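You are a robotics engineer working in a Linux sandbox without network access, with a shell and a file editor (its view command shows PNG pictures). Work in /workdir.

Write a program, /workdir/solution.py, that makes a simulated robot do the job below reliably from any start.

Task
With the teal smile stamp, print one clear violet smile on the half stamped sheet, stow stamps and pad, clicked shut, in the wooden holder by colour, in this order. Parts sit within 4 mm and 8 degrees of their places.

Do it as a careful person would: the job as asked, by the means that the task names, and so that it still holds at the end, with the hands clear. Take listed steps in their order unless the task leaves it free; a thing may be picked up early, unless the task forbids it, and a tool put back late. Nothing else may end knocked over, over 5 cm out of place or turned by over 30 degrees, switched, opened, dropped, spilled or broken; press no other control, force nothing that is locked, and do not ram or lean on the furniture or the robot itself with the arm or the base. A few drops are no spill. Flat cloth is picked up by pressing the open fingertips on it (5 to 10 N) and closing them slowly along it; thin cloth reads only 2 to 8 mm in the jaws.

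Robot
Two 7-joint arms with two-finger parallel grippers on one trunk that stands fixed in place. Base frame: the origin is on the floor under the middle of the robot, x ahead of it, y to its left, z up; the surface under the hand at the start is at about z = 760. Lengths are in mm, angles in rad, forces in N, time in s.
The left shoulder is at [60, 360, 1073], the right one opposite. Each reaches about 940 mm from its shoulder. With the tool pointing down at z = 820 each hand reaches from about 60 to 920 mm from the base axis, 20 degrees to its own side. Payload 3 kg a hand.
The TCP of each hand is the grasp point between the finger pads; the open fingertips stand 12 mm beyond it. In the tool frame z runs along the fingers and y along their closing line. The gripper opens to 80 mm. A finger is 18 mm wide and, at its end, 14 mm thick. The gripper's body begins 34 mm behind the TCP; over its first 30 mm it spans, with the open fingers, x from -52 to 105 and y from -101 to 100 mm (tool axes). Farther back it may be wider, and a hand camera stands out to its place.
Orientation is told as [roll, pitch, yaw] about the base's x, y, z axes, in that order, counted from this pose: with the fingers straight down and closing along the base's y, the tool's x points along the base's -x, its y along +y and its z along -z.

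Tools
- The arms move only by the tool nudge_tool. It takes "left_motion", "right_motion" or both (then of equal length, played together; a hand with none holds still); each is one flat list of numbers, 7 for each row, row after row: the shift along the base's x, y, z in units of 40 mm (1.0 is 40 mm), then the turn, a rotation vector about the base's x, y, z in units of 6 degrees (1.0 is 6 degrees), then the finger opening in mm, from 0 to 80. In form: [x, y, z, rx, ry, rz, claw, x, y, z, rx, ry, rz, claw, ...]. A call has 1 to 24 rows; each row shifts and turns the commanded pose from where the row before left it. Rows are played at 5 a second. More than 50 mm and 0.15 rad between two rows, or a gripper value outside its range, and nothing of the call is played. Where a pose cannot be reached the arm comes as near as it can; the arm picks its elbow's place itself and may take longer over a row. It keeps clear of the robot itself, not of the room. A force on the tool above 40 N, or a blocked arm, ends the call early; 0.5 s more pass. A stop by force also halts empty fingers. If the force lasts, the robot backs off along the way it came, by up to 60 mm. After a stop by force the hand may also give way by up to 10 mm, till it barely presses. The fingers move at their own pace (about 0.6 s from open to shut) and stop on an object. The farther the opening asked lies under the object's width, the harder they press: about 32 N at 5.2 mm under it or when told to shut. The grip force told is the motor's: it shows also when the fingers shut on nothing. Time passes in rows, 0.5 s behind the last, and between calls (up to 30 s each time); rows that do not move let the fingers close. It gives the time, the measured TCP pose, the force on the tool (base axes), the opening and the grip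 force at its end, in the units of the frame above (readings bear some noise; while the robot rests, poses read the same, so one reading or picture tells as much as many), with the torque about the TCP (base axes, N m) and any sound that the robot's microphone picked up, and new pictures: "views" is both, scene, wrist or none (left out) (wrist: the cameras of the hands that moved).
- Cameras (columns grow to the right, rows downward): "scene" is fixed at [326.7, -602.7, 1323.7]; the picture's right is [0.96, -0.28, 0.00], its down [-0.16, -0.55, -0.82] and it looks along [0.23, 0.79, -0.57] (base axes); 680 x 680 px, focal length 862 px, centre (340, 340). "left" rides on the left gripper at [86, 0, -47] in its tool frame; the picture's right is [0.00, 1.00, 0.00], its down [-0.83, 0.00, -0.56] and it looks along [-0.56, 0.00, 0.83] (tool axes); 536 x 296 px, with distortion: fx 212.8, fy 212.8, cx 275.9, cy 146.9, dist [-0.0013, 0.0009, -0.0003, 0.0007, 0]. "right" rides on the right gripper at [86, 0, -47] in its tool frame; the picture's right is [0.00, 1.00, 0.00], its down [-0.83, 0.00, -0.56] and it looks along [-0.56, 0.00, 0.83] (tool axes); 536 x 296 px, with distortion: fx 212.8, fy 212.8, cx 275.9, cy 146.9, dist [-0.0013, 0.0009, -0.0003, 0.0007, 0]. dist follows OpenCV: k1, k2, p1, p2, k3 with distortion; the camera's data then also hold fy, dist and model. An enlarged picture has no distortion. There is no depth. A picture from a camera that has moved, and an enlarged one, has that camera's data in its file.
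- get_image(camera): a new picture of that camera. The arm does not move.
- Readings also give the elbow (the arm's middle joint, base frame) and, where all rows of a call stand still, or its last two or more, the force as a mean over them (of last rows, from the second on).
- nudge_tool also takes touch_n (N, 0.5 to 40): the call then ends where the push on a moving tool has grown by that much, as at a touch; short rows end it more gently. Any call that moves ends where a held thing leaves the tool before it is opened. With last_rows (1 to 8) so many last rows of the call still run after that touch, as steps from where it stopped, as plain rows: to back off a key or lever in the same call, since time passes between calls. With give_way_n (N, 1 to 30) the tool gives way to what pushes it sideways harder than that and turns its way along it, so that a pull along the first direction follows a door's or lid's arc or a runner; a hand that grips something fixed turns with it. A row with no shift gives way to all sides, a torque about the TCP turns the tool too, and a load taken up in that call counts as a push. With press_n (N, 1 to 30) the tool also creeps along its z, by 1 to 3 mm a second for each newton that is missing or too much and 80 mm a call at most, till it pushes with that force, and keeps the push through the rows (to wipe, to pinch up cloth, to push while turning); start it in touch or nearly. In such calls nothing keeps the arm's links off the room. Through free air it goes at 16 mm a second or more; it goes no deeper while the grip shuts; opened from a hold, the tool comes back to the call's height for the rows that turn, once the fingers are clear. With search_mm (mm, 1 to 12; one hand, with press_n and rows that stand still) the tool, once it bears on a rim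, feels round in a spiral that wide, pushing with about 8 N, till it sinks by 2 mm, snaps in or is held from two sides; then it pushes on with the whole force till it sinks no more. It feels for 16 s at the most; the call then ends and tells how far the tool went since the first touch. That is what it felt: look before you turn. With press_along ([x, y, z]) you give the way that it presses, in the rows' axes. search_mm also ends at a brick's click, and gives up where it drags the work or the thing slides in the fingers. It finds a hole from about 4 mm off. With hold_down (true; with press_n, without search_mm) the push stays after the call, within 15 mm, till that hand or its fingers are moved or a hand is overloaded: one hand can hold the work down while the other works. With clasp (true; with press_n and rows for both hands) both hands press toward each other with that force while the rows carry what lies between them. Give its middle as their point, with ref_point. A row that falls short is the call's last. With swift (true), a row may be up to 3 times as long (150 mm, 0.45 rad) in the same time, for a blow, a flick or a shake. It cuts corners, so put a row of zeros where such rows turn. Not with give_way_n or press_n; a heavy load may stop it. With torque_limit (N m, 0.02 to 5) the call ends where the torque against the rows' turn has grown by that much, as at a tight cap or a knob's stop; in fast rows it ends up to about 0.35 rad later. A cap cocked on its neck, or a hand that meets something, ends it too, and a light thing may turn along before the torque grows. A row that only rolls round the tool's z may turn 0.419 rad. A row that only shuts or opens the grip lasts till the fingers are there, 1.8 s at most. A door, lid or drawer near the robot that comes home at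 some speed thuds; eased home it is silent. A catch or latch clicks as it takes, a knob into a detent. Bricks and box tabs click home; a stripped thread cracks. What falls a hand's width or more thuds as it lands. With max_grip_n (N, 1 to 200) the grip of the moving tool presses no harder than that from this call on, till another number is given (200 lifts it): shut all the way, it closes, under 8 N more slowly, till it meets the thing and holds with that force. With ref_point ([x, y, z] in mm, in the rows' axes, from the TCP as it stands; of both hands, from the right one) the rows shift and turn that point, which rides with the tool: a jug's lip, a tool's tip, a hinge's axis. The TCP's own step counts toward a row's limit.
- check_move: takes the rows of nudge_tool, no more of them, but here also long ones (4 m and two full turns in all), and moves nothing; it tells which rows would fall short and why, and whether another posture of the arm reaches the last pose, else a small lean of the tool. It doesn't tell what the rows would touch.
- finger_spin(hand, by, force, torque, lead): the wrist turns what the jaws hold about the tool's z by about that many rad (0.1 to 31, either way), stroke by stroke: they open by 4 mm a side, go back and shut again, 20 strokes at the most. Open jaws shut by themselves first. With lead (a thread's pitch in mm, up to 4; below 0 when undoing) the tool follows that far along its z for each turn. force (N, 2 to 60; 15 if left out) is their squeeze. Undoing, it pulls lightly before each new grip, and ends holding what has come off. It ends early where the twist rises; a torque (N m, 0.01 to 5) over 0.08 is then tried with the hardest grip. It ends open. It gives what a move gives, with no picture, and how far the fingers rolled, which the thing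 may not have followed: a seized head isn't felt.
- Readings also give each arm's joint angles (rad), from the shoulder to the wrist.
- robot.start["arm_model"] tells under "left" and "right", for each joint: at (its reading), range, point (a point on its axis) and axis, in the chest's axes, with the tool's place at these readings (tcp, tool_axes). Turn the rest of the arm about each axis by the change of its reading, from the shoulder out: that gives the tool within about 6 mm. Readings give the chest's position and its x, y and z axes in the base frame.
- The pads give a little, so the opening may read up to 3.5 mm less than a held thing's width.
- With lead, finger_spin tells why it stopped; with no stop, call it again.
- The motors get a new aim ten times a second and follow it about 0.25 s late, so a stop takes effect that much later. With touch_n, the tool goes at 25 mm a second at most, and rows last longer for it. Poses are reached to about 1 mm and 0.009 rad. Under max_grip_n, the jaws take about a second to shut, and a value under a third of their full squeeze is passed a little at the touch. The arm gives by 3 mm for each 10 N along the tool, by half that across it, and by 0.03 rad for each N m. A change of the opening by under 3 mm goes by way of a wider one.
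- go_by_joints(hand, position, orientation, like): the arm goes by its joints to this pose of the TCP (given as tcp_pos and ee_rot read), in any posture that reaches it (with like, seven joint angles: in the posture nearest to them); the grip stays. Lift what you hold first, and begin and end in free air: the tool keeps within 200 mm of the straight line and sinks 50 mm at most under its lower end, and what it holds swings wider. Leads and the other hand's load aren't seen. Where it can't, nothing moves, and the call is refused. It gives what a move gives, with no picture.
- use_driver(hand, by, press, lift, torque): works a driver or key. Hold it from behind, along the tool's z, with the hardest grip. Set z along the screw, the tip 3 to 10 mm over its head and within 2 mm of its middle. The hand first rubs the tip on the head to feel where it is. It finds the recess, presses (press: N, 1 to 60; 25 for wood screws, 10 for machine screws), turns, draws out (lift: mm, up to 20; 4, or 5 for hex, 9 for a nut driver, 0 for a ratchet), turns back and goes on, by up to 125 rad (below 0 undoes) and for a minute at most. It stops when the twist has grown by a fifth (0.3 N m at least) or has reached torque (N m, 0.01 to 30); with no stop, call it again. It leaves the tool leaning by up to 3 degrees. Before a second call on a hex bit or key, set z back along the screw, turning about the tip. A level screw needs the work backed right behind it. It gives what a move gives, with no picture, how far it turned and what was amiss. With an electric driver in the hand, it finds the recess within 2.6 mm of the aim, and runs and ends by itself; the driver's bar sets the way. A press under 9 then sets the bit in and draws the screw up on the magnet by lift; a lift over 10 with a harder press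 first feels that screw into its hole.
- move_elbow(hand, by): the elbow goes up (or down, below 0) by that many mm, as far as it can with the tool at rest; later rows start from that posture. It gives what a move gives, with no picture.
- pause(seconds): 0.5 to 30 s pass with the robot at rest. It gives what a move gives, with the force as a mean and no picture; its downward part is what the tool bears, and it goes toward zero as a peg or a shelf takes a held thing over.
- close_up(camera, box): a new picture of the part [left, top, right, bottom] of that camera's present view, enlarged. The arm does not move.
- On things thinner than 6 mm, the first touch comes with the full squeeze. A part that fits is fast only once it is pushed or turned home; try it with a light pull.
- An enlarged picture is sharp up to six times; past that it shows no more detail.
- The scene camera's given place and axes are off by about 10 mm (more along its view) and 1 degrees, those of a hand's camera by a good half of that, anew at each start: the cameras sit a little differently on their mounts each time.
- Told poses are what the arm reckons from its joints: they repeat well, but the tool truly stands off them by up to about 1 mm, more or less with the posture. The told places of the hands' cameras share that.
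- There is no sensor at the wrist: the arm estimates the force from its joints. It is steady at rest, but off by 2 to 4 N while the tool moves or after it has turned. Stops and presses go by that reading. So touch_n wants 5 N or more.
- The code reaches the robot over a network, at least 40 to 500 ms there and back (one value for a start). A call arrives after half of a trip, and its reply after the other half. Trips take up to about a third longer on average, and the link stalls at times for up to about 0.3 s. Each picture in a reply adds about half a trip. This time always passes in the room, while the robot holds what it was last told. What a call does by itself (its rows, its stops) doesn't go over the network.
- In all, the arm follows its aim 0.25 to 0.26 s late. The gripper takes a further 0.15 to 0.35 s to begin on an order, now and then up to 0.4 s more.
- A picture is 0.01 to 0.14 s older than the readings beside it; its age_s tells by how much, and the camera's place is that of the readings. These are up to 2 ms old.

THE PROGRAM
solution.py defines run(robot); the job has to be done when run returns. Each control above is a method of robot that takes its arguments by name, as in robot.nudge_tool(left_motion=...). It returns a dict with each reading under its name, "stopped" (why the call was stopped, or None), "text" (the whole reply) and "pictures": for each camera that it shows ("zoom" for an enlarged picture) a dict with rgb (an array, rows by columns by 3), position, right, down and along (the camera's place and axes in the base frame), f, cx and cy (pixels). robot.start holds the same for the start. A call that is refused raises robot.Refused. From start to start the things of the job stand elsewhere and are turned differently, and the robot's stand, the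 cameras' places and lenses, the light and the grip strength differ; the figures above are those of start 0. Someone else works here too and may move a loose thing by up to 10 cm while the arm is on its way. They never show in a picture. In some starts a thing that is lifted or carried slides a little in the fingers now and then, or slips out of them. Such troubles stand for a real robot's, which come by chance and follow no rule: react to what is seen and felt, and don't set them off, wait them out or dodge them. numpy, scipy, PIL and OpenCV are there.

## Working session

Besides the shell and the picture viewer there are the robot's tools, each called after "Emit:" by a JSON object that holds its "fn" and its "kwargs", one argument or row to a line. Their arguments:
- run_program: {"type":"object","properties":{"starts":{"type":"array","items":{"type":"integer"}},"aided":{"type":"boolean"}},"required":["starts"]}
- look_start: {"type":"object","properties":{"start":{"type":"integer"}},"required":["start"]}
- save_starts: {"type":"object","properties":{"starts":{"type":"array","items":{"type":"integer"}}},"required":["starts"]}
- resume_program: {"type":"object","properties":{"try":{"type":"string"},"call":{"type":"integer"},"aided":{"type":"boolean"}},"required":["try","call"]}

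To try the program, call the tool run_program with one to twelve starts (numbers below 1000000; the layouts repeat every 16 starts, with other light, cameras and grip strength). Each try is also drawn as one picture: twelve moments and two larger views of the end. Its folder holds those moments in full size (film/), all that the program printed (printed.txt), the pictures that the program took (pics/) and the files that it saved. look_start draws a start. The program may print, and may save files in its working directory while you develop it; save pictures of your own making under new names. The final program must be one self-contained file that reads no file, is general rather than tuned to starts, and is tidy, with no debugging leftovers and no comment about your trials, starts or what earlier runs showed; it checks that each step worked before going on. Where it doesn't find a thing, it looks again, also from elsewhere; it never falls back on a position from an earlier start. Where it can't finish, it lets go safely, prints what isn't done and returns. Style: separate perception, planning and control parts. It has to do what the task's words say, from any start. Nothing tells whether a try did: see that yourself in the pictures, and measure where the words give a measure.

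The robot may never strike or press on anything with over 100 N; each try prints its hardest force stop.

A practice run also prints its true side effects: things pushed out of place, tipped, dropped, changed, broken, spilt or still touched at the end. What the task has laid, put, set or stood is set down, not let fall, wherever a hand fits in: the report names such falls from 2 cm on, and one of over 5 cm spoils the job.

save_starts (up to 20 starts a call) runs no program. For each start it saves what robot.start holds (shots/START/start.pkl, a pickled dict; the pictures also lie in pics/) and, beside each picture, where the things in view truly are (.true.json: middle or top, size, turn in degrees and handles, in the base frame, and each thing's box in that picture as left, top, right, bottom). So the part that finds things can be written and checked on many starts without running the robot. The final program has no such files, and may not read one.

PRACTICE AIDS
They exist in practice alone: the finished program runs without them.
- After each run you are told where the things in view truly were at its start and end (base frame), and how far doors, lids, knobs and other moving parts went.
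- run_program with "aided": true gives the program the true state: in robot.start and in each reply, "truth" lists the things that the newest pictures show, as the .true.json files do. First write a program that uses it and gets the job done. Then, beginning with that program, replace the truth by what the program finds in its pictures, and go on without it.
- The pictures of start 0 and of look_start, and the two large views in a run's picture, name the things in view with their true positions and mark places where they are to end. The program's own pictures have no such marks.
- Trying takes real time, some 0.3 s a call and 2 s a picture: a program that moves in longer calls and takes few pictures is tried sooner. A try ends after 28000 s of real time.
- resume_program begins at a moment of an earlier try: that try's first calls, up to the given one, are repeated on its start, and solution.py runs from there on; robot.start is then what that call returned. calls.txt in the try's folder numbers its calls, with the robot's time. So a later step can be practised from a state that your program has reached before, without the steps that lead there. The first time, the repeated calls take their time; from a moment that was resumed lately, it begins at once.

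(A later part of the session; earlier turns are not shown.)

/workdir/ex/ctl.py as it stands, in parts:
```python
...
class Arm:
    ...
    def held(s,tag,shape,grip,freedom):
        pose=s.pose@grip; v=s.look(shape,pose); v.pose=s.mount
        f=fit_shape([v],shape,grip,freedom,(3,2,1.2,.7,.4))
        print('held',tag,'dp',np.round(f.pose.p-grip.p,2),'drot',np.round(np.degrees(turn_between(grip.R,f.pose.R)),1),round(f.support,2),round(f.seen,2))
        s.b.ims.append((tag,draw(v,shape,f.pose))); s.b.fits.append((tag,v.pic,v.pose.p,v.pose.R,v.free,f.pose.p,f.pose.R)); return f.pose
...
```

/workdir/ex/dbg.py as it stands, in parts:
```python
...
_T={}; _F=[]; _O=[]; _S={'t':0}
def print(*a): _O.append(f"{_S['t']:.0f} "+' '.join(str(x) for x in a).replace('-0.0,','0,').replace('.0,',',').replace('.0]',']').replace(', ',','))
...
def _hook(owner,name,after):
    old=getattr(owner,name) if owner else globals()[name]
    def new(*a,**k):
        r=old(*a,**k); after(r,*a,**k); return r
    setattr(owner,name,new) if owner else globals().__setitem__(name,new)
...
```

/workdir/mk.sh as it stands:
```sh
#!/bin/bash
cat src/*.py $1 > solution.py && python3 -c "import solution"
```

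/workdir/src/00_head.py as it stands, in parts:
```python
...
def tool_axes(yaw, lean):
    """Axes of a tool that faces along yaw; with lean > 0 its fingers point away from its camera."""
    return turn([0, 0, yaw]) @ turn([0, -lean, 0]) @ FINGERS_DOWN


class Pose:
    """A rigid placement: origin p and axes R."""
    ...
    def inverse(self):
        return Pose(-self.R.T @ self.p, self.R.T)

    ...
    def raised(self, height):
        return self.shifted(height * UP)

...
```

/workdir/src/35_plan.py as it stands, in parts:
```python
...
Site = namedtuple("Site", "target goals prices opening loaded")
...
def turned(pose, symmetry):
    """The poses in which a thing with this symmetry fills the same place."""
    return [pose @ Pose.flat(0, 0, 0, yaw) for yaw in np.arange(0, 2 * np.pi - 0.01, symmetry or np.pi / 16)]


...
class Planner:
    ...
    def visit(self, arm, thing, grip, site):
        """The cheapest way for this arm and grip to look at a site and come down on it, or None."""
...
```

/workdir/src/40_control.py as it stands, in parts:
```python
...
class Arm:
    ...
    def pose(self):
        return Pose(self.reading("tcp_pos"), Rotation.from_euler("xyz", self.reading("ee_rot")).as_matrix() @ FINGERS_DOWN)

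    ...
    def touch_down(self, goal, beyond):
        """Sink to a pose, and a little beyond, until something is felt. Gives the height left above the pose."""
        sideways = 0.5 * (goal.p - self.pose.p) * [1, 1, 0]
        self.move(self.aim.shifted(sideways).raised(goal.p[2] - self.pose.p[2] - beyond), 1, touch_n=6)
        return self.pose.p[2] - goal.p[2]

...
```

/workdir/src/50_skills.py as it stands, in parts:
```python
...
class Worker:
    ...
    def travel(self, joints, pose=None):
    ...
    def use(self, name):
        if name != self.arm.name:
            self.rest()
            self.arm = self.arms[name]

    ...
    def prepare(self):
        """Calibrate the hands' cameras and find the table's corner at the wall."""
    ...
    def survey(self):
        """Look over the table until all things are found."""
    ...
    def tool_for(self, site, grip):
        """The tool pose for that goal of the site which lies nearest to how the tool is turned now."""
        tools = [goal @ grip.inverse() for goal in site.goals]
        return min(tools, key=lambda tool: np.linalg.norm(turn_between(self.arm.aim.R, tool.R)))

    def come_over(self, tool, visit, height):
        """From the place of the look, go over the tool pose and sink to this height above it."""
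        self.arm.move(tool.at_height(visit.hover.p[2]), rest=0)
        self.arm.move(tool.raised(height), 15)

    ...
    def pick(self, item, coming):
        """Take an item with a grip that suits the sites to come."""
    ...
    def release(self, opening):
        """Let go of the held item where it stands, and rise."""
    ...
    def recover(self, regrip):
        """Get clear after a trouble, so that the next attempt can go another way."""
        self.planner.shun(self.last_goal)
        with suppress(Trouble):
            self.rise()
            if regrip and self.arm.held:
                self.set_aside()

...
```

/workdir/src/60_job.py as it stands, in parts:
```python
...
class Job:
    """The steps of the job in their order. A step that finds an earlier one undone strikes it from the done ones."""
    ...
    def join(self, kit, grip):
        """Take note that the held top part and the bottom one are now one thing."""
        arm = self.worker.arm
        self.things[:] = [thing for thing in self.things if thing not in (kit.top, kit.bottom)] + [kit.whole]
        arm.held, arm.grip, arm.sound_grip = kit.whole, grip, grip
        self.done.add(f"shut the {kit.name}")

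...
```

Emit:
{"fn": "run_program", "kwargs": {
  "starts": [2,3,4,5,7,11,13,14],
  "aided": true
}}

```text
start 2: the program ran to its end; ended at 409 s after 336 calls; force stops 0; side effects: none; picture: runs/042_start2/film.png
truly, at the start (base frame, mm): teal smile stamp middle [741.0, 19.0, 780.0], turned -98.0 degrees; half stamped sheet middle [673.0, -241.0, 760.0], its own corners [[513.0, -155.0, 760.0], [539.0, -364.0, 760.0], [834.0, -327.0, 760.0], [808.0, -119.0, 761.0]], 100% lying open; wooden stamp holder middle [685.0, 187.0, 774.0], turned -92.0 degrees; violet ink pad middle [645.0, -65.0, 766.0], turned -15.0 degrees; cover of the teal stamp middle [623.0, 36.0, 763.0], turned 74.0 degrees; cover of the pink stamp middle [572.0, 256.0, 763.0], turned 98.0 degrees; cover of the cream stamp middle [558.0, 96.0, 763.0], turned -116.0 degrees; lid of the violet ink pad middle [798.0, -73.0, 766.0], turned -83.0 degrees; pink wink stamp middle [685.0, 38.0, 780.0], turned 44.0 degrees; cream heart stamp middle [874.0, 192.0, 780.0], turned 7.0 degrees
truly, at the end (base frame, mm): teal smile stamp middle [638.0, 142.0, 802.0], turned -67.0 degrees; half stamped sheet middle [673.0, -241.0, 760.0], its own corners [[513.0, -155.0, 760.0], [539.0, -364.0, 760.0], [834.0, -327.0, 760.0], [808.0, -119.0, 761.0]], 100% lying open; wooden stamp holder middle [685.0, 187.0, 774.0], turned -92.0 degrees; violet ink pad middle [687.0, 221.0, 786.0], turned -92.0 degrees; cover of the teal stamp middle [638.0, 142.0, 783.0], turned 118.0 degrees; cover of the pink stamp middle [684.0, 140.0, 783.0], turned 28.0 degrees; cover of the cream stamp middle [729.0, 139.0, 783.0], turned -39.0 degrees; lid of the violet ink pad middle [687.0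, 218.0, 790.0], turned -92.0 degrees; pink wink stamp middle [684.0, 140.0, 802.0], turned 75.0 degrees; cream heart stamp middle [729.0, 139.0, 802.0], turned 39.0 degrees
101 inked 0.41 | 312 !! STOP go_by_joints stopped (right hand): the held thing left the tool; the commanded pose is now the measured one | 315 shut the pad: the lid slipped out of the fingers | 409 cpu 27

start 3: the program ran to its end; ended at 371 s after 308 calls; force stops 0; side effects: none; picture: runs/042_start3/film.png
truly, at the start (base frame, mm): teal smile stamp middle [805.0, -163.0, 780.0], turned -71.0 degrees; half stamped sheet middle [673.0, -441.0, 760.0], its own corners [[513.0, -355.0, 760.0], [539.0, -564.0, 760.0], [834.0, -527.0, 760.0], [808.0, -319.0, 761.0]], 100% lying open; wooden stamp holder middle [736.0, 10.0, 774.0], turned -144.0 degrees; violet ink pad middle [636.0, -260.0, 766.0], turned -93.0 degrees; cover of the teal stamp middle [576.0, -155.0, 763.0], turned -36.0 degrees; cover of the pink stamp middle [553.0, 55.0, 763.0], turned -162.0 degrees; cover of the cream stamp middle [597.0, -83.0, 763.0], turned -71.0 degrees; lid of the violet ink pad middle [809.0, -253.0, 766.0], turned -95.0 degrees; pink wink stamp middle [647.0, -172.0, 780.0], turned 13.0 degrees; cream heart stamp middle [893.0, -95.0, 780.0], turned 53.0 degrees
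truly, at the end (base frame, mm): teal smile stamp middle [672.0, 19.0, 802.0], turned -11.0 degrees; half stamped sheet middle [673.0, -441.0, 760.0], its own corners [[513.0, -355.0, 760.0], [539.0, -564.0, 760.0], [834.0, -527.0, 760.0], [808.0, -319.0, 761.0]], 100% lying open; wooden stamp holder middle [736.0, 10.0, 774.0], turned -144.0 degrees; violet ink pad middle [763.0, 30.0, 786.0], turned -144.0 degrees; cover of the teal stamp middle [672.0, 19.0, 783.0], turned 12.0 degrees; cover of the pink stamp middle [699.0, -17.0, 783.0], turned 54.0 degrees; cover of the cream stamp middle [726.0, -54.0, 783.0], turned -80.0 degrees; lid of the violet ink pad middle [761.0, 29.0, 790.0], turned -144.0 degrees; pink wink stamp middle [699.0, -17.0, 802.0], turned -52.0 degrees; cream heart stamp middle [726.0, -54.0, 802.0], turned 155.0 degrees
103 inked 0.4 | 371 cpu 27

start 4: the program ran to its end; ended at 501 s after 431 calls; force stops 0; side effects: none; picture: runs/042_start4/film.png
truly, at the start (base frame, mm): teal smile stamp middle [748.0, -116.0, 780.0], turned -100.0 degrees; half stamped sheet middle [673.0, -441.0, 760.0], its own corners [[513.0, -355.0, 760.0], [539.0, -564.0, 760.0], [834.0, -527.0, 760.0], [808.0, -319.0, 761.0]], 100% lying open; wooden stamp holder middle [738.0, 39.0, 774.0], turned 142.0 degrees; violet ink pad middle [608.0, -252.0, 766.0], turned -59.0 degrees; cover of the teal stamp middle [597.0, -132.0, 763.0], turned -65.0 degrees; cover of the pink stamp middle [586.0, 11.0, 763.0], turned 53.0 degrees; cover of the cream stamp middle [660.0, -159.0, 763.0], turned -167.0 degrees; lid of the violet ink pad middle [820.0, -262.0, 766.0], turned -81.0 degrees; pink wink stamp middle [690.0, -96.0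, 780.0], turned -25.0 degrees; cream heart stamp middle [795.0, -138.0, 780.0], turned -118.0 degrees
truly, at the end (base frame, mm): teal smile stamp middle [730.0, 103.0, 802.0], turned -50.0 degrees; half stamped sheet middle [673.0, -441.0, 760.0], its own corners [[513.0, -355.0, 760.0], [539.0, -564.0, 760.0], [834.0, -527.0, 760.0], [808.0, -319.0, 761.0]], 100% lying open; wooden stamp holder middle [738.0, 39.0, 774.0], turned 142.0 degrees; violet ink pad middle [764.0, 17.0, 786.0], turned 142.0 degrees; cover of the teal stamp middle [730.0, 103.0, 783.0], turned -3.0 degrees; cover of the pink stamp middle [702.0, 66.0, 783.0], turned 94.0 degrees; cover of the cream stamp middle [674.0, 31.0, 783.0], turned -104.0 degrees; lid of the violet ink pad middle [762.0, 18.0, 790.0], turned 142.0 degrees; pink wink stamp middle [702.0, 66.0, 802.0], turned 27.0 degrees; cream heart stamp middle [674.0, 31.0, 802.0], turned -44.0 degrees
104 inked 0.39 | 192 SLID #56 False ([-1.4,0,1.3],[0,0,-0]) | 294 !! STOP nudge_tool stopped in row 4 (right hand): the held thing left the tool; the commanded pose is now the measured one | 297 shut the pad: the lid slipped out of the fingers | 373 SLID #118 False None | 378 SLID #121 False ([-3.2,0.3,3.6],[0,7,-0]) | 402 shut the pad: the pad did not click shut; it stopped 0.6 mm over its seat | 405 SLID #126 False ([-4.3,0,-0.4],[0,4,-0]) | 405 aside lid [575.9,-104.5,760] [0,0,162] | 501 cpu 54

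start 5: the program ran to its end; ended at 362 s after 309 calls; force stops 0; side effects: none; picture: runs/042_start5/film.png
truly, at the start (base frame, mm): teal smile stamp middle [774.0, 39.0, 780.0], turned -96.0 degrees; half stamped sheet middle [673.0, -241.0, 760.0], its own corners [[513.0, -155.0, 760.0], [539.0, -364.0, 760.0], [834.0, -327.0, 760.0], [808.0, -119.0, 761.0]], 100% lying open; wooden stamp holder middle [726.0, 191.0, 774.0], turned -103.0 degrees; violet ink pad middle [614.0, -74.0, 766.0], turned -123.0 degrees; cover of the teal stamp middle [563.0, 37.0, 763.0], turned -91.0 degrees; cover of the pink stamp middle [571.0, 243.0, 763.0], turned -42.0 degrees; cover of the cream stamp middle [575.0, 113.0, 763.0], turned -94.0 degrees; lid of the violet ink pad middle [762.0, -59.0, 766.0], turned -76.0 degrees; pink wink stamp middle [616.0, 32.0, 780.0], turned -85.0 degrees; cream heart stamp middle [838.0, 41.0, 780.0], turned 149.0 degrees
truly, at the end (base frame, mm): teal smile stamp middle [671.0, 157.0, 802.0], turned -131.0 degrees; half stamped sheet middle [673.0, -241.0, 760.0], its own corners [[513.0, -155.0, 760.0], [539.0, -364.0, 760.0], [834.0, -327.0, 760.0], [808.0, -119.0, 761.0]], 100% lying open; wooden stamp holder middle [726.0, 191.0, 774.0], turned -103.0 degrees; violet ink pad middle [733.0, 224.0, 786.0], turned -103.0 degrees; cover of the teal stamp middle [671.0, 157.0, 783.0], turned -127.0 degrees; cover of the pink stamp middle [715.0, 147.0, 783.0], turned -121.0 degrees; cover of the cream stamp middle [761.0, 136.0, 783.0], turned -51.0 degrees; lid of the violet ink pad middle [733.0, 221.0, 790.0], turned -103.0 degrees; pink wink stamp middle [715.0, 147.0, 802.0], turned -53.0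 degrees; cream heart stamp middle [761.0, 136.0, 802.0], turned -168.0 degrees
105 inked 0.4 | 362 cpu 27

start 7: the program ran to its end; ended at 388 s after 307 calls; force stops 0; side effects: none; picture: runs/042_start7/film.png
truly, at the start (base frame, mm): teal smile stamp middle [754.0, -72.0, 780.0], turned -86.0 degrees; half stamped sheet middle [673.0, -341.0, 760.0], its own corners [[513.0, -255.0, 760.0], [539.0, -464.0, 760.0], [834.0, -427.0, 760.0], [808.0, -219.0, 761.0]], 100% lying open; wooden stamp holder middle [717.0, 141.0, 774.0], turned 128.0 degrees; violet ink pad middle [607.0, -150.0, 766.0], turned -95.0 degrees; cover of the teal stamp middle [544.0, -67.0, 763.0], turned 114.0 degrees; cover of the pink stamp middle [558.0, 126.0, 763.0], turned 139.0 degrees; cover of the cream stamp middle [545.0, 17.0, 763.0], turned -161.0 degrees; lid of the violet ink pad middle [812.0, -150.0, 766.0], turned -103.0 degrees; pink wink stamp middle [696.0, -58.0, 780.0], turned 9.0 degrees; cream heart stamp middle [848.0, -41.0, 780.0], turned -140.0 degrees
truly, at the end (base frame, mm): teal smile stamp middle [726.0, 206.0, 802.0], turned 153.0 degrees; half stamped sheet middle [673.0, -341.0, 760.0], its own corners [[513.0, -255.0, 760.0], [539.0, -464.0, 760.0], [834.0, -427.0, 760.0], [808.0, -219.0, 761.0]], 100% lying open; wooden stamp holder middle [717.0, 141.0, 774.0], turned 128.0 degrees; violet ink pad middle [738.0, 114.0, 786.0], turned -52.0 degrees; cover of the teal stamp middle [726.0, 206.0, 783.0], turned -7.0 degrees; cover of the pink stamp middle [689.0, 178.0, 783.0], turned 165.0 degrees; cover of the cream stamp middle [653.0, 150.0, 783.0], turned 56.0 degrees; lid of the violet ink pad middle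 [740.0, 112.0, 790.0], turned -52.0 degrees; pink wink stamp middle [689.0, 178.0, 802.0], turned 57.0 degrees; cream heart stamp middle [653.0, 150.0, 802.0], turned -113.0 degrees
123 inked 0.4 | 264 SLID #64 False ([-1.1,0.1,2.1],[1,0,0]) | 388 cpu 31

start 11: the program ran to its end; ended at 461 s after 351 calls; force stops 0; side effects: none; picture: runs/042_start11/film.png
truly, at the start (base frame, mm): teal smile stamp middle [751.0, -72.0, 780.0], turned 130.0 degrees; half stamped sheet middle [673.0, -341.0, 760.0], its own corners [[513.0, -255.0, 760.0], [539.0, -464.0, 760.0], [834.0, -427.0, 760.0], [808.0, -219.0, 761.0]], 100% lying open; wooden stamp holder middle [781.0, 81.0, 774.0], turned 90.0 degrees; violet ink pad middle [571.0, -167.0, 766.0], turned -136.0 degrees; cover of the teal stamp middle [586.0, -60.0, 763.0], turned -38.0 degrees; cover of the pink stamp middle [550.0, 147.0, 763.0], turned 96.0 degrees; cover of the cream stamp middle [585.0, 19.0, 763.0], turned -99.0 degrees; lid of the violet ink pad middle [745.0, -166.0, 766.0], turned 70.0 degrees; pink wink stamp middle [665.0, -85.0, 780.0], turned 13.0 degrees; cream heart stamp middle [875.0, -75.0, 780.0], turned -78.0 degrees
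truly, at the end (base frame, mm): teal smile stamp middle [827.0, 127.0, 802.0], turned -175.0 degrees; half stamped sheet middle [673.0, -342.0, 760.0], its own corners [[514.0, -255.0, 760.0], [538.0, -464.0, 760.0], [833.0, -429.0, 760.0], [808.0, -221.0, 761.0]], 100% lying open; wooden stamp holder middle [781.0, 81.0, 774.0], turned 90.0 degrees; violet ink pad middle [781.0, 46.0, 786.0], turned 90.0 degrees; cover of the teal stamp middle [827.0, 127.0, 783.0], turned 53.0 degrees; cover of the pink stamp middle [781.0, 126.0, 783.0], turned 85.0 degrees; cover of the cream stamp middle [735.0, 127.0, 783.0], turned 125.0 degrees; lid of the violet ink pad middle [781.0, 48.0, 790.0], turned 90.0 degrees; pink wink stamp middle [781.0, 126.0, 802.0], turned 93.0 degrees; cream heart stamp middle [735.0, 127.0, 802.0], turned -67.0 degrees
130 inked 0.53 | 134 SLID #41 True ([0,0.1,2.6],[0,1,0]) | 208 SLID #55 False ([-0.8,0,1.5],[0,1,0]) | 292 SLID #68 False ([-1.5,0.1,2.6],[1,0,0]) | 361 !! STOP go_by_joints stopped (right hand): the held thing left the tool; the commanded pose is now the measured one | 364 shut the pad: the lid slipped out of the fingers | 461 cpu 44

start 13: the program ran to its end; ended at 356 s after 224 calls; force stops 0; side effects: none; picture: runs/042_start13/film.png
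truly, at the start (base frame, mm): teal smile stamp middle [738.0, -3.0, 780.0], turned -103.0 degrees; half stamped sheet middle [673.0, -291.0, 760.0], its own corners [[513.0, -205.0, 760.0], [539.0, -414.0, 760.0], [834.0, -377.0, 760.0], [808.0, -169.0, 761.0]], 100% lying open; wooden stamp holder middle [782.0, 127.0, 774.0], turned -90.0 degrees; violet ink pad middle [585.0, -112.0, 766.0], turned -76.0 degrees; cover of the teal stamp middle [574.0, 2.0, 763.0], turned -86.0 degrees; cover of the pink stamp middle [679.0, 234.0, 763.0], turned -169.0 degrees; cover of the cream stamp middle [595.0, 46.0, 763.0], turned -91.0 degrees; lid of the violet ink pad middle [744.0, -122.0, 766.0], turned -81.0 degrees; pink wink stamp middle [659.0, 10.0, 780.0], turned 40.0 degrees; cream heart stamp middle [835.0, -40.0, 780.0], turned -140.0 degrees
truly, at the end (base frame, mm): teal smile stamp middle [736.0, 81.0, 802.0], turned -116.0 degrees; half stamped sheet middle [673.0, -291.0, 760.0], its own corners [[513.0, -205.0, 760.0], [539.0, -414.0, 760.0], [834.0, -377.0, 760.0], [808.0, -169.0, 761.0]], 100% lying open; wooden stamp holder middle [782.0, 127.0, 774.0], turned -90.0 degrees; violet ink pad middle [585.0, -112.0, 766.0], turned -76.0 degrees; cover of the teal stamp middle [736.0, 81.0, 783.0], turned -109.0 degrees; cover of the pink stamp middle [782.0, 81.0, 783.0], turned 123.0 degrees; cover of the cream stamp middle [602.0, 50.0, 763.0], turned -88.0 degrees; lid of the violet ink pad middle [744.0, -122.0, 766.0], turned -81.0 degrees; pink wink stamp middle [782.0, 81.0, 802.0], turned 84.0 degrees; cream heart stamp middle [584.0, 38.0, 771.0], turned -151.0 degrees
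135 inked 0.39 | 138 SLID #35 True ([0.2,0,4],[0,0,-0]) | 236 SLID #49 False ([-1.7,0.1,1.1],[0,0,-0]) | 324 SLID #62 False ([-2.3,0,2.7],[0,-3,-0]) | 333 !! STOP go_by_joints stopped (left hand): the held thing left the tool; the commanded pose is now the measured one | 336 shut the cream stamp: the cream stamp slipped out of the fingers | 341 shut the cream stamp: no hand can get at the cream stamp | 341 shut the cream stamp: no hand can get at the cream stamp | 341 shut the cream stamp: no hand can get at the cream stamp | 341 shut the cream stamp: no hand can get at the cream stamp | 341 shut the cream stamp: no hand can get at the cream stamp | 341 shut the cream stamp: no hand can get at the cream stamp | 355 not done: shut the cream stamp,stow the cream stamp,shut the pad,stow the pad,check the holder | 355 cpu 28

start 14: the program ran to its end; ended at 388 s after 315 calls; force stops 0; side effects: none; picture: runs/042_start14/film.png
truly, at the start (base frame, mm): teal smile stamp middle [776.0, 24.0, 780.0], turned 143.0 degrees; half stamped sheet middle [673.0, -241.0, 760.0], its own corners [[513.0, -155.0, 760.0], [539.0, -364.0, 760.0], [834.0, -327.0, 760.0], [808.0, -119.0, 761.0]], 100% lying open; wooden stamp holder middle [739.0, 178.0, 774.0], turned -104.0 degrees; violet ink pad middle [618.0, -58.0, 766.0], turned -61.0 degrees; cover of the teal stamp middle [552.0, 142.0, 763.0], turned -1.0 degrees; cover of the pink stamp middle [572.0, 277.0, 763.0], turned -13.0 degrees; cover of the cream stamp middle [612.0, 165.0, 763.0], turned -71.0 degrees; lid of the violet ink pad middle [745.0, -68.0, 766.0], turned 1.0 degrees; pink wink stamp middle [698.0, 28.0, 780.0], turned 13.0 degrees; cream heart stamp middle [882.0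, 20.0, 780.0], turned 153.0 degrees
truly, at the end (base frame, mm): teal smile stamp middle [683.0, 144.0, 802.0], turned -175.0 degrees; half stamped sheet middle [673.0, -241.0, 760.0], its own corners [[513.0, -155.0, 760.0], [539.0, -364.0, 760.0], [834.0, -327.0, 760.0], [808.0, -119.0, 761.0]], 100% lying open; wooden stamp holder middle [739.0, 178.0, 774.0], turned -104.0 degrees; violet ink pad middle [749.0, 212.0, 786.0], turned -104.0 degrees; cover of the teal stamp middle [683.0, 144.0, 783.0], turned 29.0 degrees; cover of the pink stamp middle [727.0, 133.0, 783.0], turned -72.0 degrees; cover of the cream stamp middle [772.0, 122.0, 783.0], turned -73.0 degrees; lid of the violet ink pad middle [748.0, 209.0, 790.0], turned -104.0 degrees; pink wink stamp middle [727.0, 133.0, 802.0], turned 66.0 degrees; cream heart stamp middle [772.0, 122.0, 802.0], turned -120.0 degrees
105 inked 0.4 | 384 taking the hands away: the robot refused go_by_joints: it found no way there; nothing moved | 388 cpu 25
```

```bash
cd /workdir; for s in 2 4 11; do echo == $s; grep -A40 "grip lid" runs/042_start$s/out.txt | cut -c1-170 | head -$([ $s = 4 ] && echo 40 || echo 9); done; echo; tail -22 runs/042_start13/out.txt | cut -c1-170 | head -14; grep -l "left the tool" runs/*/out.txt runs/*/printed.txt | sed 's/\/[a-z]*.txt//' | sort -u | tr '\n' ' '
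```

```text
== 2
267    grip lid ('left',-28,[0,0,21],3)
278    #69 see lid [798.5,-73.4,760] [0,0,-172.3] d 2.6 sc 0.97 col 1.00 ([798,-73,766],-83,0)
278    grip lid ('right',-28,[0,0,21],3)
297    #71 see lid [798.6,-73.6,760] [0,0,-172.3] d 0.2 sc 0.99 col 1.00 ([798,-73,766],-83,0)
312 !! STOP go_by_joints stopped (right hand): the held thing left the tool; the commanded pose is now the measured one
315 shut the pad: the lid slipped out of the fingers
318    #74 see lid [803.1,-67.1,760] [0,0,141.6] d 1.4 sc 0.98 col 1.00 ([803,-66,766],-129,0)
318    grip lid ('left',-28,[0,0,21],3)
336    #76 see lid [802.8,-67,760] [0,0,141.5] d 0.3 sc 0.98 col 1.00 ([803,-66,766],-129,0)
== 4
264    grip lid ('right',15,[0,0,20],3)
270    #72 see lid [819.5,-261.7,760] [0,0,-171.1] d 2.9 sc 0.97 col 1.00 ([820,-262,766],-81,0)
270    grip lid ('right',0,[0,0,18],3)
276    #74 see lid [819.6,-261.7,760] [0,0,-171.2] d 0.1 sc 0.97 col 1.00 ([820,-262,766],-81,0)
290    #78 see pad [607.1,-252.4,760] [0,0,-149.1] d 0.5 sc 1.00 col 1.00 ([608,-252,766],-59,0)
294 !! STOP nudge_tool stopped in row 4 (right hand): the held thing left the tool; the commanded pose is now the measured one
297 shut the pad: the lid slipped out of the fingers
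303    #80 see lid [614.7,-252.1,771.4] [0,0,-145.1] d 3.3 sc 0.86 col 1.00 ([619,-250,774],-56,6)
303    #81 NOT lid [743.4,-430.7,760] [0,0,14.3] d 6.2 sc 0.25 col 0.95 ([619,-250,774],-56,6)
303    #82 NOT lid [742.1,-361.6,760] [0,0,-18.5] d 4.7 sc 0.33 col 0.92 ([619,-250,774],-56,6)
303    #83 NOT lid [651.2,-477.1,760] [0,0,-144.1] d 1.3 sc 0.25 col 0.84 ([619,-250,774],-56,6)
303    #84 NOT lid [585.3,-392.4,760] [0,0,-57.9] d 8.8 sc 0.14 col 1.00 ([619,-250,774],-56,6)
303    grip lid ('right',15,[0,0,20],3)
314    #86 see lid [617.4,-248.8,771.4] [0,0,35.3] d 4.3 sc 0.80 col 1.00 ([619,-250,774],-56,6)
314    grip lid ('right',15,[0,0,20],3)
323    #88 see lid [611.5,-255.4,771.4] [0,0,-149.8] d 8.9 sc 0.51 col 0.83 ([619,-250,774],-56,6)
323    #89 see lid [618,-249.9,766.7] [-0.4,-6.2,-146.4] d 5.2 sc 0.80 col 1.00 ([619,-250,774],-56,6)
323    #90 NOT lid [688.6,-361.3,760] [0,0,-172.8] d 11.0 sc 0.45 col 0.82 ([619,-250,774],-56,6)
323    #91 NOT lid [703.5,-366.1,760] [0,0,-21.8] d 3.3 sc 0.29 col 0.91 ([619,-250,774],-56,6)
323    #92 NOT lid [896.9,-314.7,760] [0,0,164.4] d 12.8 sc 0.23 col 0.74 ([619,-250,774],-56,6)
323    #93 NOT lid [880.5,-311.3,760] [0,0,165.8] d 26.0 sc 0.07 col 0.95 ([619,-250,774],-56,6)
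329    #95 see lid [615.2,-251.5,771.4] [0,0,-145.4] d 2.4 sc 0.85 col 1.00 ([619,-250,774],-56,6)
329    #96 NOT lid [751.8,-353.6,760] [0,0,7.2] d 5.9 sc 0.45 col 0.83 ([619,-250,774],-56,6)
329    #97 NOT lid [657.4,-464.5,760] [0,0,-53.1] d 2.5 sc 0.29 col 1.00 ([619,-250,774],-56,6)
329    #98 NOT lid [714.2,-358.4,760] [0,0,-172.6] d 7.1 sc 0.33 col 0.83 ([619,-250,774],-56,6)
329    #99 NOT lid [594.8,-395.7,760] [0,0,109.2] d 7.9 sc 0.20 col 0.80 ([619,-250,774],-56,6)
329    grip lid ('right',15,[0,0,20],3)
339    #101 see lid [617.6,-249.2,771.4] [0,0,35.3] d 3.3 sc 0.81 col 1.00 ([619,-250,774],-56,6)
339    grip lid ('right',15,[0,0,20],3)
348    #103 NOT lid [611.3,-255.5,771.4] [0,0,-149.8] d 9.0 sc 0.49 col 0.83 ([619,-250,774],-56,6)
348    #104 NOT lid [688.2,-361.5,760] [0,0,-172.9] d 10.7 sc 0.47 col 0.82 ([619,-250,774],-56,6)
348    #105 see lid [616.3,-250.8,767.2] [-0.9,-5.2,-145.9] d 4.9 sc 0.80 col 1.00 ([619,-250,774],-56,6)
348    #106 NOT lid [702,-368.2,760] [0,0,156.6] d 5.8 sc 0.24 col 0.83 ([619,-250,774],-56,6)
348    #107 NOT lid [738.7,-360.2,760] [0,0,151] d 15.6 sc 0.22 col 0.85 ([619,-250,774],-56,6)
348    #108 NOT lid [890.5,-316.1,760] [0,0,-178.1] d 15.6 sc 0.18 col 0.81 ([619,-250,774],-56,6)
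353    #110 see lid [615.1,-251.7,771.4] [0,0,-145.4] d 2.6 sc 0.83 col 1.00 ([619,-250,774],-56,6)
353    #111 NOT lid [752,-354,760] [0,0,7.2] d 6.2 sc 0.47 col 0.84 ([619,-250,774],-56,6)
353    #112 NOT lid [657.9,-465,760] [0,0,126.4] d 2.9 sc 0.30 col 0.93 ([619,-250,774],-56,6)
353    #113 NOT lid [641.9,-444.4,760] [0,0,-53.7] d 5.5 sc 0.29 col 0.77 ([619,-250,774],-56,6)
353    #114 NOT lid [598.5,-395.5,760] [0,0,-70.9] d 7.3 sc 0.21 col 1.00 ([619,-250,774],-56,6)
== 11
340    grip lid ('right',-15,[0,0,20],3)
346    #80 see lid [744.9,-166.2,760] [0,0,-19.6] d 1.2 sc 0.97 col 1.00 ([745,-166,766],70,0)
361 !! STOP go_by_joints stopped (right hand): the held thing left the tool; the commanded pose is now the measured one
364 shut the pad: the lid slipped out of the fingers
367    #83 see lid [722.1,-182.2,760] [0,0,133.4] d 1.1 sc 0.99 col 1.00 ([722,-183,766],43,0)
367    grip lid ('right',-15,[0,0,20],3)
377    #85 see lid [722.8,-181.6,760] [0,0,-46.7] d 0.9 sc 0.97 col 1.00 ([722,-183,766],43,0)
377    grip lid ('right',-15,[0,0,20],3)
386    #87 see lid [722.4,-182.1,760] [0,0,-46.6] d 0.6 sc 0.97 col 1.00 ([722,-183,766],43,0)

336 shut the cream stamp: the cream stamp slipped out of the fingers
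341    #64 NOT cream stamp [601,51.4,760] [0,0,0.3] d 1.6 sc 0.49 col 0.86 ([584,38,771],-151,101)
341    #65 NOT cream stamp [591.9,27.4,760] [0,0,0.3] d 6.0 sc 0.30 col 0.71 ([584,38,771],-151,101)
341    #66 NOT cream stamp [577.1,35.2,774.2] [-180,79,-145.7] d 45.5 sc 0.46 col 0.95 ([584,38,771],-151,101)
341    #67 see cream stamp [573.2,54.8,774.2] [-180,79,120.6] d 38.2 sc 0.85 col 0.96 ([584,38,771],-151,101)
341    #68 NOT cream stamp [840.4,-16,774.2] [-180,79,120.6] d 43.9 sc 0.00 col 1.00 ([584,38,771],-151,101)
341    #69 NOT cream stamp [493.6,-0.5,760] [0,0,0.3] d 7.0 sc 0.35 col 0.74 ([584,38,771],-151,101)
341    #70 NOT cream stamp [496.5,-87.7,760] [0,0,0.3] d 4.9 sc 0.01 col 0.79 ([584,38,771],-151,101)
341    grip cream stamp None
341 shut the cream stamp: no hand can get at the cream stamp
341    grip cream stamp None
341 shut the cream stamp: no hand can get at the cream stamp
341    grip cream stamp None
341 shut the cream stamp: no hand can get at the cream stamp
runs/017_start2 runs/017_start7 runs/023_start17 runs/029_start8 runs/030_start12 runs/032_start9 runs/034_start9 runs/039_start6 runs/041_start12 runs/042_start11 runs/042_start13 runs/042_start2 runs/042_start4 
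```

```bash
cd /workdir && for f in $(grep -l "slipped out" runs/*/out.txt); do echo $f $(grep -h "slipped out" $f | cut -c1-80); done; ls -d runs/0[1-4]* | wc -l; grep -l "done: stow the pad\|stow the pad" runs/*/out.txt | wc -l; sed -n '236,246p' runs/041_start12/calls.txt | cut -c1-260
```

```text
runs/017_start2/out.txt 76 print the smile: the teal stamp slipped out of the fingers
runs/017_start7/out.txt 133 shut the teal stamp: the teal stamp slipped out of the fingers
runs/018_start3/out.txt raise Trouble(f"the {thing.name} slipped out of the fingers") <run_path>.Trouble: the teal stamp slipped out of the fingers
runs/023_start17/out.txt 136 the teal stamp slipped out of the fingers
runs/029_start8/out.txt 96 the teal stamp slipped out of the fingers
runs/030_start12/out.txt 197 the teal stamp slipped out of the fingers
runs/032_start9/out.txt 54 the teal stamp slipped out of the fingers
runs/034_start9/out.txt 362 the teal stamp slipped out of the fingers 387 the teal stamp slipped out of the fingers
runs/041_start12/out.txt 300 shut the pad: the lid slipped out of the fingers
runs/042_start11/out.txt 364 shut the pad: the lid slipped out of the fingers
runs/042_start13/out.txt 336 shut the cream stamp: the cream stamp slipped out of the fingers
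runs/042_start2/out.txt 315 shut the pad: the lid slipped out of the fingers
runs/042_start4/out.txt 297 shut the pad: the lid slipped out of the fingers
78
14
236 264.4 s close_up
237 265.6 s nudge_tool
238 266.6 s nudge_tool
239 267.7 s nudge_tool
240 268.7 s nudge_tool
241 272.6 s nudge_tool
242 274.6 s nudge_tool
243 276.3 s nudge_tool
244 277.1 s nudge_tool
245 278.4 s nudge_tool
246 278.6 s close_up
```

```bash
cd /workdir && cat ex/p.py; cat > ex/e21.py <<'E'

_REL=[]
def _rel(r,s,control,**k):
    J=_S.get('job')
    if J and J.worker.arm.held and 'left_tcp_pos' in r and control!='close_up':
        a=J.worker.arm; t=_T[a.held.name]; _REL.append(f"{a.pose.p[2]-t['centre'][2]:.0f}/{t['tilt']}")
_hook(Link,'call',_rel)
def _grips(h):
    return [(0,Pose([0,0,h+12],tool_axes(y,0)).inverse()) for y in (0,np.pi)]
def _run(robot):
    J=Job(robot); _S['job']=J; W=J.worker; W.prepare(); W.use('right'); W.survey(); k=J.kits[-1]; lid=k.top; home=lid.pose
    for i in range(8):
        h=(1.5,6.4)[i%2]; lid.grips=_grips(h); _REL.clear()
        try:
            W.survey(); W.pick(lid,[]); a=W.arm; w=a.width
            for site in (Site(None,turned(k.bottom.pose.raised(25),np.pi),0,59,True),Site(None,turned(home.raised(3),np.pi),0,59,True)):
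                v=W.planner.visit(a.name,lid,a.grip,site); W.travel(v.joints,v.look); W.come_over(W.tool_for(site,a.grip),v,20)
            a.touch_down(W.tool_for(site,a.grip).raised(-3),2); W.release(72); print('ok',h,w,' '.join(_REL))
        except Trouble as e: print('FAIL',h,e,' '.join(_REL)); W.recover(False)
E
./mk.sh "ex/dbg.py ex/e21.py"
```

```text
PLAN=[(x,y,m,r) for x,m in zip((-80,-105,-130),[(9,'soft'),('-','hard'),(14,'soft')]) for y,r in zip((-64,-32,0,32,64),(.4,-.4,0,.4,-.4))]
```

Emit:
{"fn": "run_program", "kwargs": {
  "starts": [12,4,11,5],
  "aided": true
}}

```text
start 12: the program ran to its end; ended at 295 s after 218 calls; force stops 0; side effects: none; picture: runs/043_start12/film.png
truly, at the start (base frame, mm): teal smile stamp middle [732.0, 208.0, 780.0], turned 91.0 degrees; half stamped sheet middle [623.0, -91.0, 760.0], its own corners [[463.0, -5.0, 760.0], [489.0, -214.0, 760.0], [784.0, -177.0, 760.0], [758.0, 31.0, 761.0]], 100% lying open; wooden stamp holder middle [710.0, 343.0, 774.0], turned -148.0 degrees; violet ink pad middle [553.0, 96.0, 766.0], turned -98.0 degrees; cover of the teal stamp middle [528.0, 169.0, 763.0], turned -170.0 degrees; cover of the pink stamp middle [497.0, 273.0, 763.0], turned -142.0 degrees; cover of the cream stamp middle [552.0, 271.0, 763.0], turned 29.0 degrees; lid of the violet ink pad middle [723.0, 112.0, 766.0], turned -89.0 degrees; pink wink stamp middle [625.0, 195.0, 780.0], turned -13.0 degrees; cream heart stamp middle [880.0, 224.0, 780.0], turned 102.0 degrees
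truly, at the end (base frame, mm): teal smile stamp middle [732.0, 208.0, 780.0], turned 91.0 degrees; half stamped sheet middle [623.0, -91.0, 760.0], its own corners [[463.0, -5.0, 760.0], [489.0, -214.0, 760.0], [784.0, -177.0, 760.0], [758.0, 31.0, 761.0]], 100% lying open; wooden stamp holder middle [710.0, 343.0, 774.0], turned -148.0 degrees; violet ink pad middle [553.0, 96.0, 766.0], turned -98.0 degrees; cover of the teal stamp middle [528.0, 169.0, 763.0], turned -170.0 degrees; cover of the cream stamp middle [552.0, 271.0, 763.0], turned 29.0 degrees; lid of the violet ink pad middle [574.0, 110.0, 774.0], turned -93.0 degrees; pink wink stamp middle [625.0, 195.0, 780.0], turned -13.0 degrees; cream heart stamp middle [880.0, 224.0, 780.0], turned 102.0 degrees
66 ok 1.5 58.8 8/0 7/0 7/0 7/0 7/0 7/0 7/0 7/0 7/0 7/0 | 101 ok 6.4 58.8 12/0 13/0 13/0 12/0 13/0 12/0 13/0 13/0 12/0 12/0 | 136 ok 1.5 58.8 7/0 7/0 7/0 7/0 8/0 7/0 7/0 7/0 8/0 8/0 | 171 ok 6.4 58.8 12/0 13/0 12/0 12/0 12/0 12/0 12/0 12/0 12/0 12/0 | 206 ok 1.5 58.8 7/0 7/0 7/0 6/0 7/0 6/0 7/0 7/0 7/0 7/0 | 241 ok 6.4 58.8 12/0 12/0 12/0 13/0 13/0 13/0 13/0 12/0 12/0 12/0 | 276 ok 1.5 59.2 7/0 11/0 11/0 11/0 11/0 11/0 11/0 12/0 11/0 11/0 | 292 !! STOP go_by_joints stopped (left hand): the held thing left the tool; the commanded pose is now the measured one | 295 FAIL 6.4 the lid slipped out of the fingers 12/0 12/0 86/8 86/8 | 295 cpu 9

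start 4: the program ran to its end; ended at 317 s after 237 calls; force stops 0; side effects: none; picture: runs/043_start4/film.png
truly, at the start (base frame, mm): teal smile stamp middle [748.0, -116.0, 780.0], turned -100.0 degrees; half stamped sheet middle [673.0, -441.0, 760.0], its own corners [[513.0, -355.0, 760.0], [539.0, -564.0, 760.0], [834.0, -527.0, 760.0], [808.0, -319.0, 761.0]], 100% lying open; wooden stamp holder middle [738.0, 39.0, 774.0], turned 142.0 degrees; violet ink pad middle [608.0, -252.0, 766.0], turned -59.0 degrees; cover of the teal stamp middle [597.0, -132.0, 763.0], turned -65.0 degrees; cover of the pink stamp middle [586.0, 11.0, 763.0], turned 53.0 degrees; cover of the cream stamp middle [660.0, -159.0, 763.0], turned -167.0 degrees; lid of the violet ink pad middle [820.0, -262.0, 766.0], turned -81.0 degrees; pink wink stamp middle [690.0, -96.0, 780.0], turned -25.0 degrees; cream heart stamp middle [795.0, -138.0, 780.0], turned -118.0 degrees
truly, at the end (base frame, mm): teal smile stamp middle [748.0, -116.0, 780.0], turned -100.0 degrees; half stamped sheet middle [673.0, -441.0, 760.0], its own corners [[513.0, -355.0, 760.0], [539.0, -564.0, 760.0], [834.0, -527.0, 760.0], [808.0, -319.0, 761.0]], 100% lying open; wooden stamp holder middle [738.0, 39.0, 774.0], turned 142.0 degrees; violet ink pad middle [608.0, -252.0, 766.0], turned -59.0 degrees; cover of the teal stamp middle [597.0, -132.0, 763.0], turned -65.0 degrees; cover of the pink stamp middle [586.0, 11.0, 763.0], turned 53.0 degrees; cover of the cream stamp middle [660.0, -159.0, 763.0], turned -167.0 degrees; lid of the violet ink pad middle [822.0, -262.0, 766.0], turned -81.0 degrees; pink wink stamp middle [690.0, -96.0, 780.0], turned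 -25.0 degrees; cream heart stamp middle [795.0, -138.0, 780.0], turned -118.0 degrees
61 ok 1.5 58.8 6/0 7/0 7/0 7/0 10/1 10/1 10/1 10/1 10/1 10/1 10/0 10/0 | 98 ok 6.4 58.4 12/0 12/0 12/0 13/0 13/0 13/0 13/0 12/0 12/0 13/0 13/0 13/0 | 134 ok 1.5 58.8 8/0 7/0 7/0 8/0 7/0 8/0 8/0 8/0 7/0 7/0 8/0 8/0 | 171 ok 6.4 58.4 12/0 12/0 13/0 12/0 12/0 13/0 12/0 13/1 13/0 12/0 13/0 13/0 | 207 ok 1.5 58.8 6/0 6/0 6/0 6/0 6/1 6/1 6/1 6/1 6/0 7/0 6/0 6/0 | 244 ok 6.4 58.4 13/0 12/0 13/0 13/0 13/0 13/0 13/0 13/1 12/0 13/0 13/0 13/0 | 280 ok 1.5 58.8 8/0 7/0 8/0 7/0 8/0 8/0 8/0 8/0 7/0 8/0 8/0 8/0 | 317 ok 6.4 58.4 12/0 12/0 12/0 12/0 13/0 12/0 13/0 12/0 13/0 12/0 13/0 12/0 | 317 cpu 7

start 11: the program ran to its end; ended at 346 s after 232 calls; force stops 1, the hardest at 40 N; side effects: none; picture: runs/043_start11/film.png
truly, at the start (base frame, mm): teal smile stamp middle [751.0, -72.0, 780.0], turned 130.0 degrees; half stamped sheet middle [673.0, -341.0, 760.0], its own corners [[513.0, -255.0, 760.0], [539.0, -464.0, 760.0], [834.0, -427.0, 760.0], [808.0, -219.0, 761.0]], 100% lying open; wooden stamp holder middle [781.0, 81.0, 774.0], turned 90.0 degrees; violet ink pad middle [571.0, -167.0, 766.0], turned -136.0 degrees; cover of the teal stamp middle [586.0, -60.0, 763.0], turned -38.0 degrees; cover of the pink stamp middle [550.0, 147.0, 763.0], turned 96.0 degrees; cover of the cream stamp middle [585.0, 19.0, 763.0], turned -99.0 degrees; lid of the violet ink pad middle [745.0, -166.0, 766.0], turned 70.0 degrees; pink wink stamp middle [665.0, -85.0, 780.0], turned 13.0 degrees; cream heart stamp middle [875.0, -75.0, 780.0], turned -78.0 degrees
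truly, at the end (base frame, mm): teal smile stamp middle [751.0, -72.0, 780.0], turned 130.0 degrees; half stamped sheet middle [673.0, -341.0, 760.0], its own corners [[513.0, -255.0, 760.0], [539.0, -464.0, 760.0], [834.0, -427.0, 760.0], [808.0, -219.0, 761.0]], 100% lying open; wooden stamp holder middle [781.0, 81.0, 774.0], turned 90.0 degrees; violet ink pad middle [571.0, -167.0, 766.0], turned -136.0 degrees; cover of the teal stamp middle [586.0, -60.0, 763.0], turned -38.0 degrees; cover of the pink stamp middle [550.0, 147.0, 763.0], turned 96.0 degrees; cover of the cream stamp middle [585.0, 19.0, 763.0], turned -99.0 degrees; lid of the violet ink pad middle [746.0, -165.0, 766.0], turned 71.0 degrees; pink wink stamp middle [665.0, -85.0, 780.0], turned 13.0 degrees; cream heart stamp middle [875.0, -75.0, 780.0], turned -78.0 degrees
64 ok 1.5 58.7 7/0 7/0 7/0 7/0 7/0 8/0 8/0 7/0 7/0 7/0 | 99 ok 6.4 58.6 12/0 12/0 12/0 12/0 16/0 17/0 17/0 17/0 16/0 16/0 | 134 ok 1.5 58.7 7/0 7/0 7/0 8/0 7/0 8/0 8/0 7/0 7/0 7/0 | 170 ok 6.4 58.6 12/0 12/0 12/0 12/0 12/0 12/0 12/0 12/0 12/0 12/0 | 202 !! STOP nudge_tool stopped in row 1 (right hand): the force on the tool passed its limit at 40 N (the readings are from after the stop); the comma | 204 FAIL 1.5 the right arm was stopped: stopped in row 1 (right hand): the force on the tool passed its limit at 40 N (the readings are from after the | 256 ok 6.4 58.6 12/0 12/0 12/0 16/0 16/0 16/0 16/0 15/0 15/0 16/0 16/0 16/0 | 301 ok 1.5 58.7 7/0 7/0 7/0 7/0 7/0 7/0 8/0 7/0 10/0 10/0 10/0 10/0 | 346 ok 6.4 58.6 12/0 12/0 15/0 16/0 16/0 15/0 15/0 16/0 15/0 15/0 15/0 15/0 | 346 cpu 9

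start 5: the program ran to its end; ended at 295 s after 220 calls; force stops 0; side effects: none; picture: runs/043_start5/film.png
truly, at the start (base frame, mm): teal smile stamp middle [774.0, 39.0, 780.0], turned -96.0 degrees; half stamped sheet middle [673.0, -241.0, 760.0], its own corners [[513.0, -155.0, 760.0], [539.0, -364.0, 760.0], [834.0, -327.0, 760.0], [808.0, -119.0, 761.0]], 100% lying open; wooden stamp holder middle [726.0, 191.0, 774.0], turned -103.0 degrees; violet ink pad middle [614.0, -74.0, 766.0], turned -123.0 degrees; cover of the teal stamp middle [563.0, 37.0, 763.0], turned -91.0 degrees; cover of the pink stamp middle [571.0, 243.0, 763.0], turned -42.0 degrees; cover of the cream stamp middle [575.0, 113.0, 763.0], turned -94.0 degrees; lid of the violet ink pad middle [762.0, -59.0, 766.0], turned -76.0 degrees; pink wink stamp middle [616.0, 32.0, 780.0], turned -85.0 degrees; cream heart stamp middle [838.0, 41.0, 780.0], turned 149.0 degrees
truly, at the end (base frame, mm): teal smile stamp middle [774.0, 39.0, 780.0], turned -96.0 degrees; half stamped sheet middle [673.0, -241.0, 760.0], its own corners [[513.0, -155.0, 760.0], [539.0, -364.0, 760.0], [834.0, -327.0, 760.0], [808.0, -119.0, 761.0]], 100% lying open; wooden stamp holder middle [726.0, 191.0, 774.0], turned -103.0 degrees; violet ink pad middle [614.0, -74.0, 766.0], turned -123.0 degrees; cover of the teal stamp middle [563.0, 37.0, 763.0], turned -91.0 degrees; cover of the pink stamp middle [571.0, 243.0, 763.0], turned -42.0 degrees; cover of the cream stamp middle [575.0, 113.0, 763.0], turned -94.0 degrees; lid of the violet ink pad middle [762.0, -60.0, 766.0], turned -77.0 degrees; pink wink stamp middle [616.0, 32.0, 780.0], turned -85.0 degrees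; cream heart stamp middle [838.0, 41.0, 780.0], turned 149.0 degrees
56 ok 1.5 58.7 8/0 7/0 7/0 8/0 8/0 8/0 7/0 8/0 8/0 8/0 | 90 ok 6.4 58.4 12/0 12/0 13/0 12/0 13/0 12/0 12/0 12/0 13/0 12/0 | 126 ok 1.5 58.7 7/0 7/0 7/0 7/0 7/0 7/0 7/0 8/0 7/0 7/0 7/0 | 160 ok 6.4 58.7 12/0 12/0 12/0 12/0 12/0 12/0 12/0 12/0 12/0 12/0 | 194 ok 1.5 58.7 8/0 8/0 7/0 8/0 8/0 8/0 7/0 8/0 8/0 8/0 | 228 ok 6.4 58.7 13/0 12/0 12/0 12/0 12/0 12/0 13/1 12/1 12/0 12/0 | 262 ok 1.5 58.7 8/0 7/0 7/0 7/0 7/0 7/0 7/0 7/0 7/0 7/0 | 295 ok 6.4 58.4 12/0 13/0 12/1 13/1 13/1 13/1 12/1 13/1 13/0 13/0 | 295 cpu 8
```

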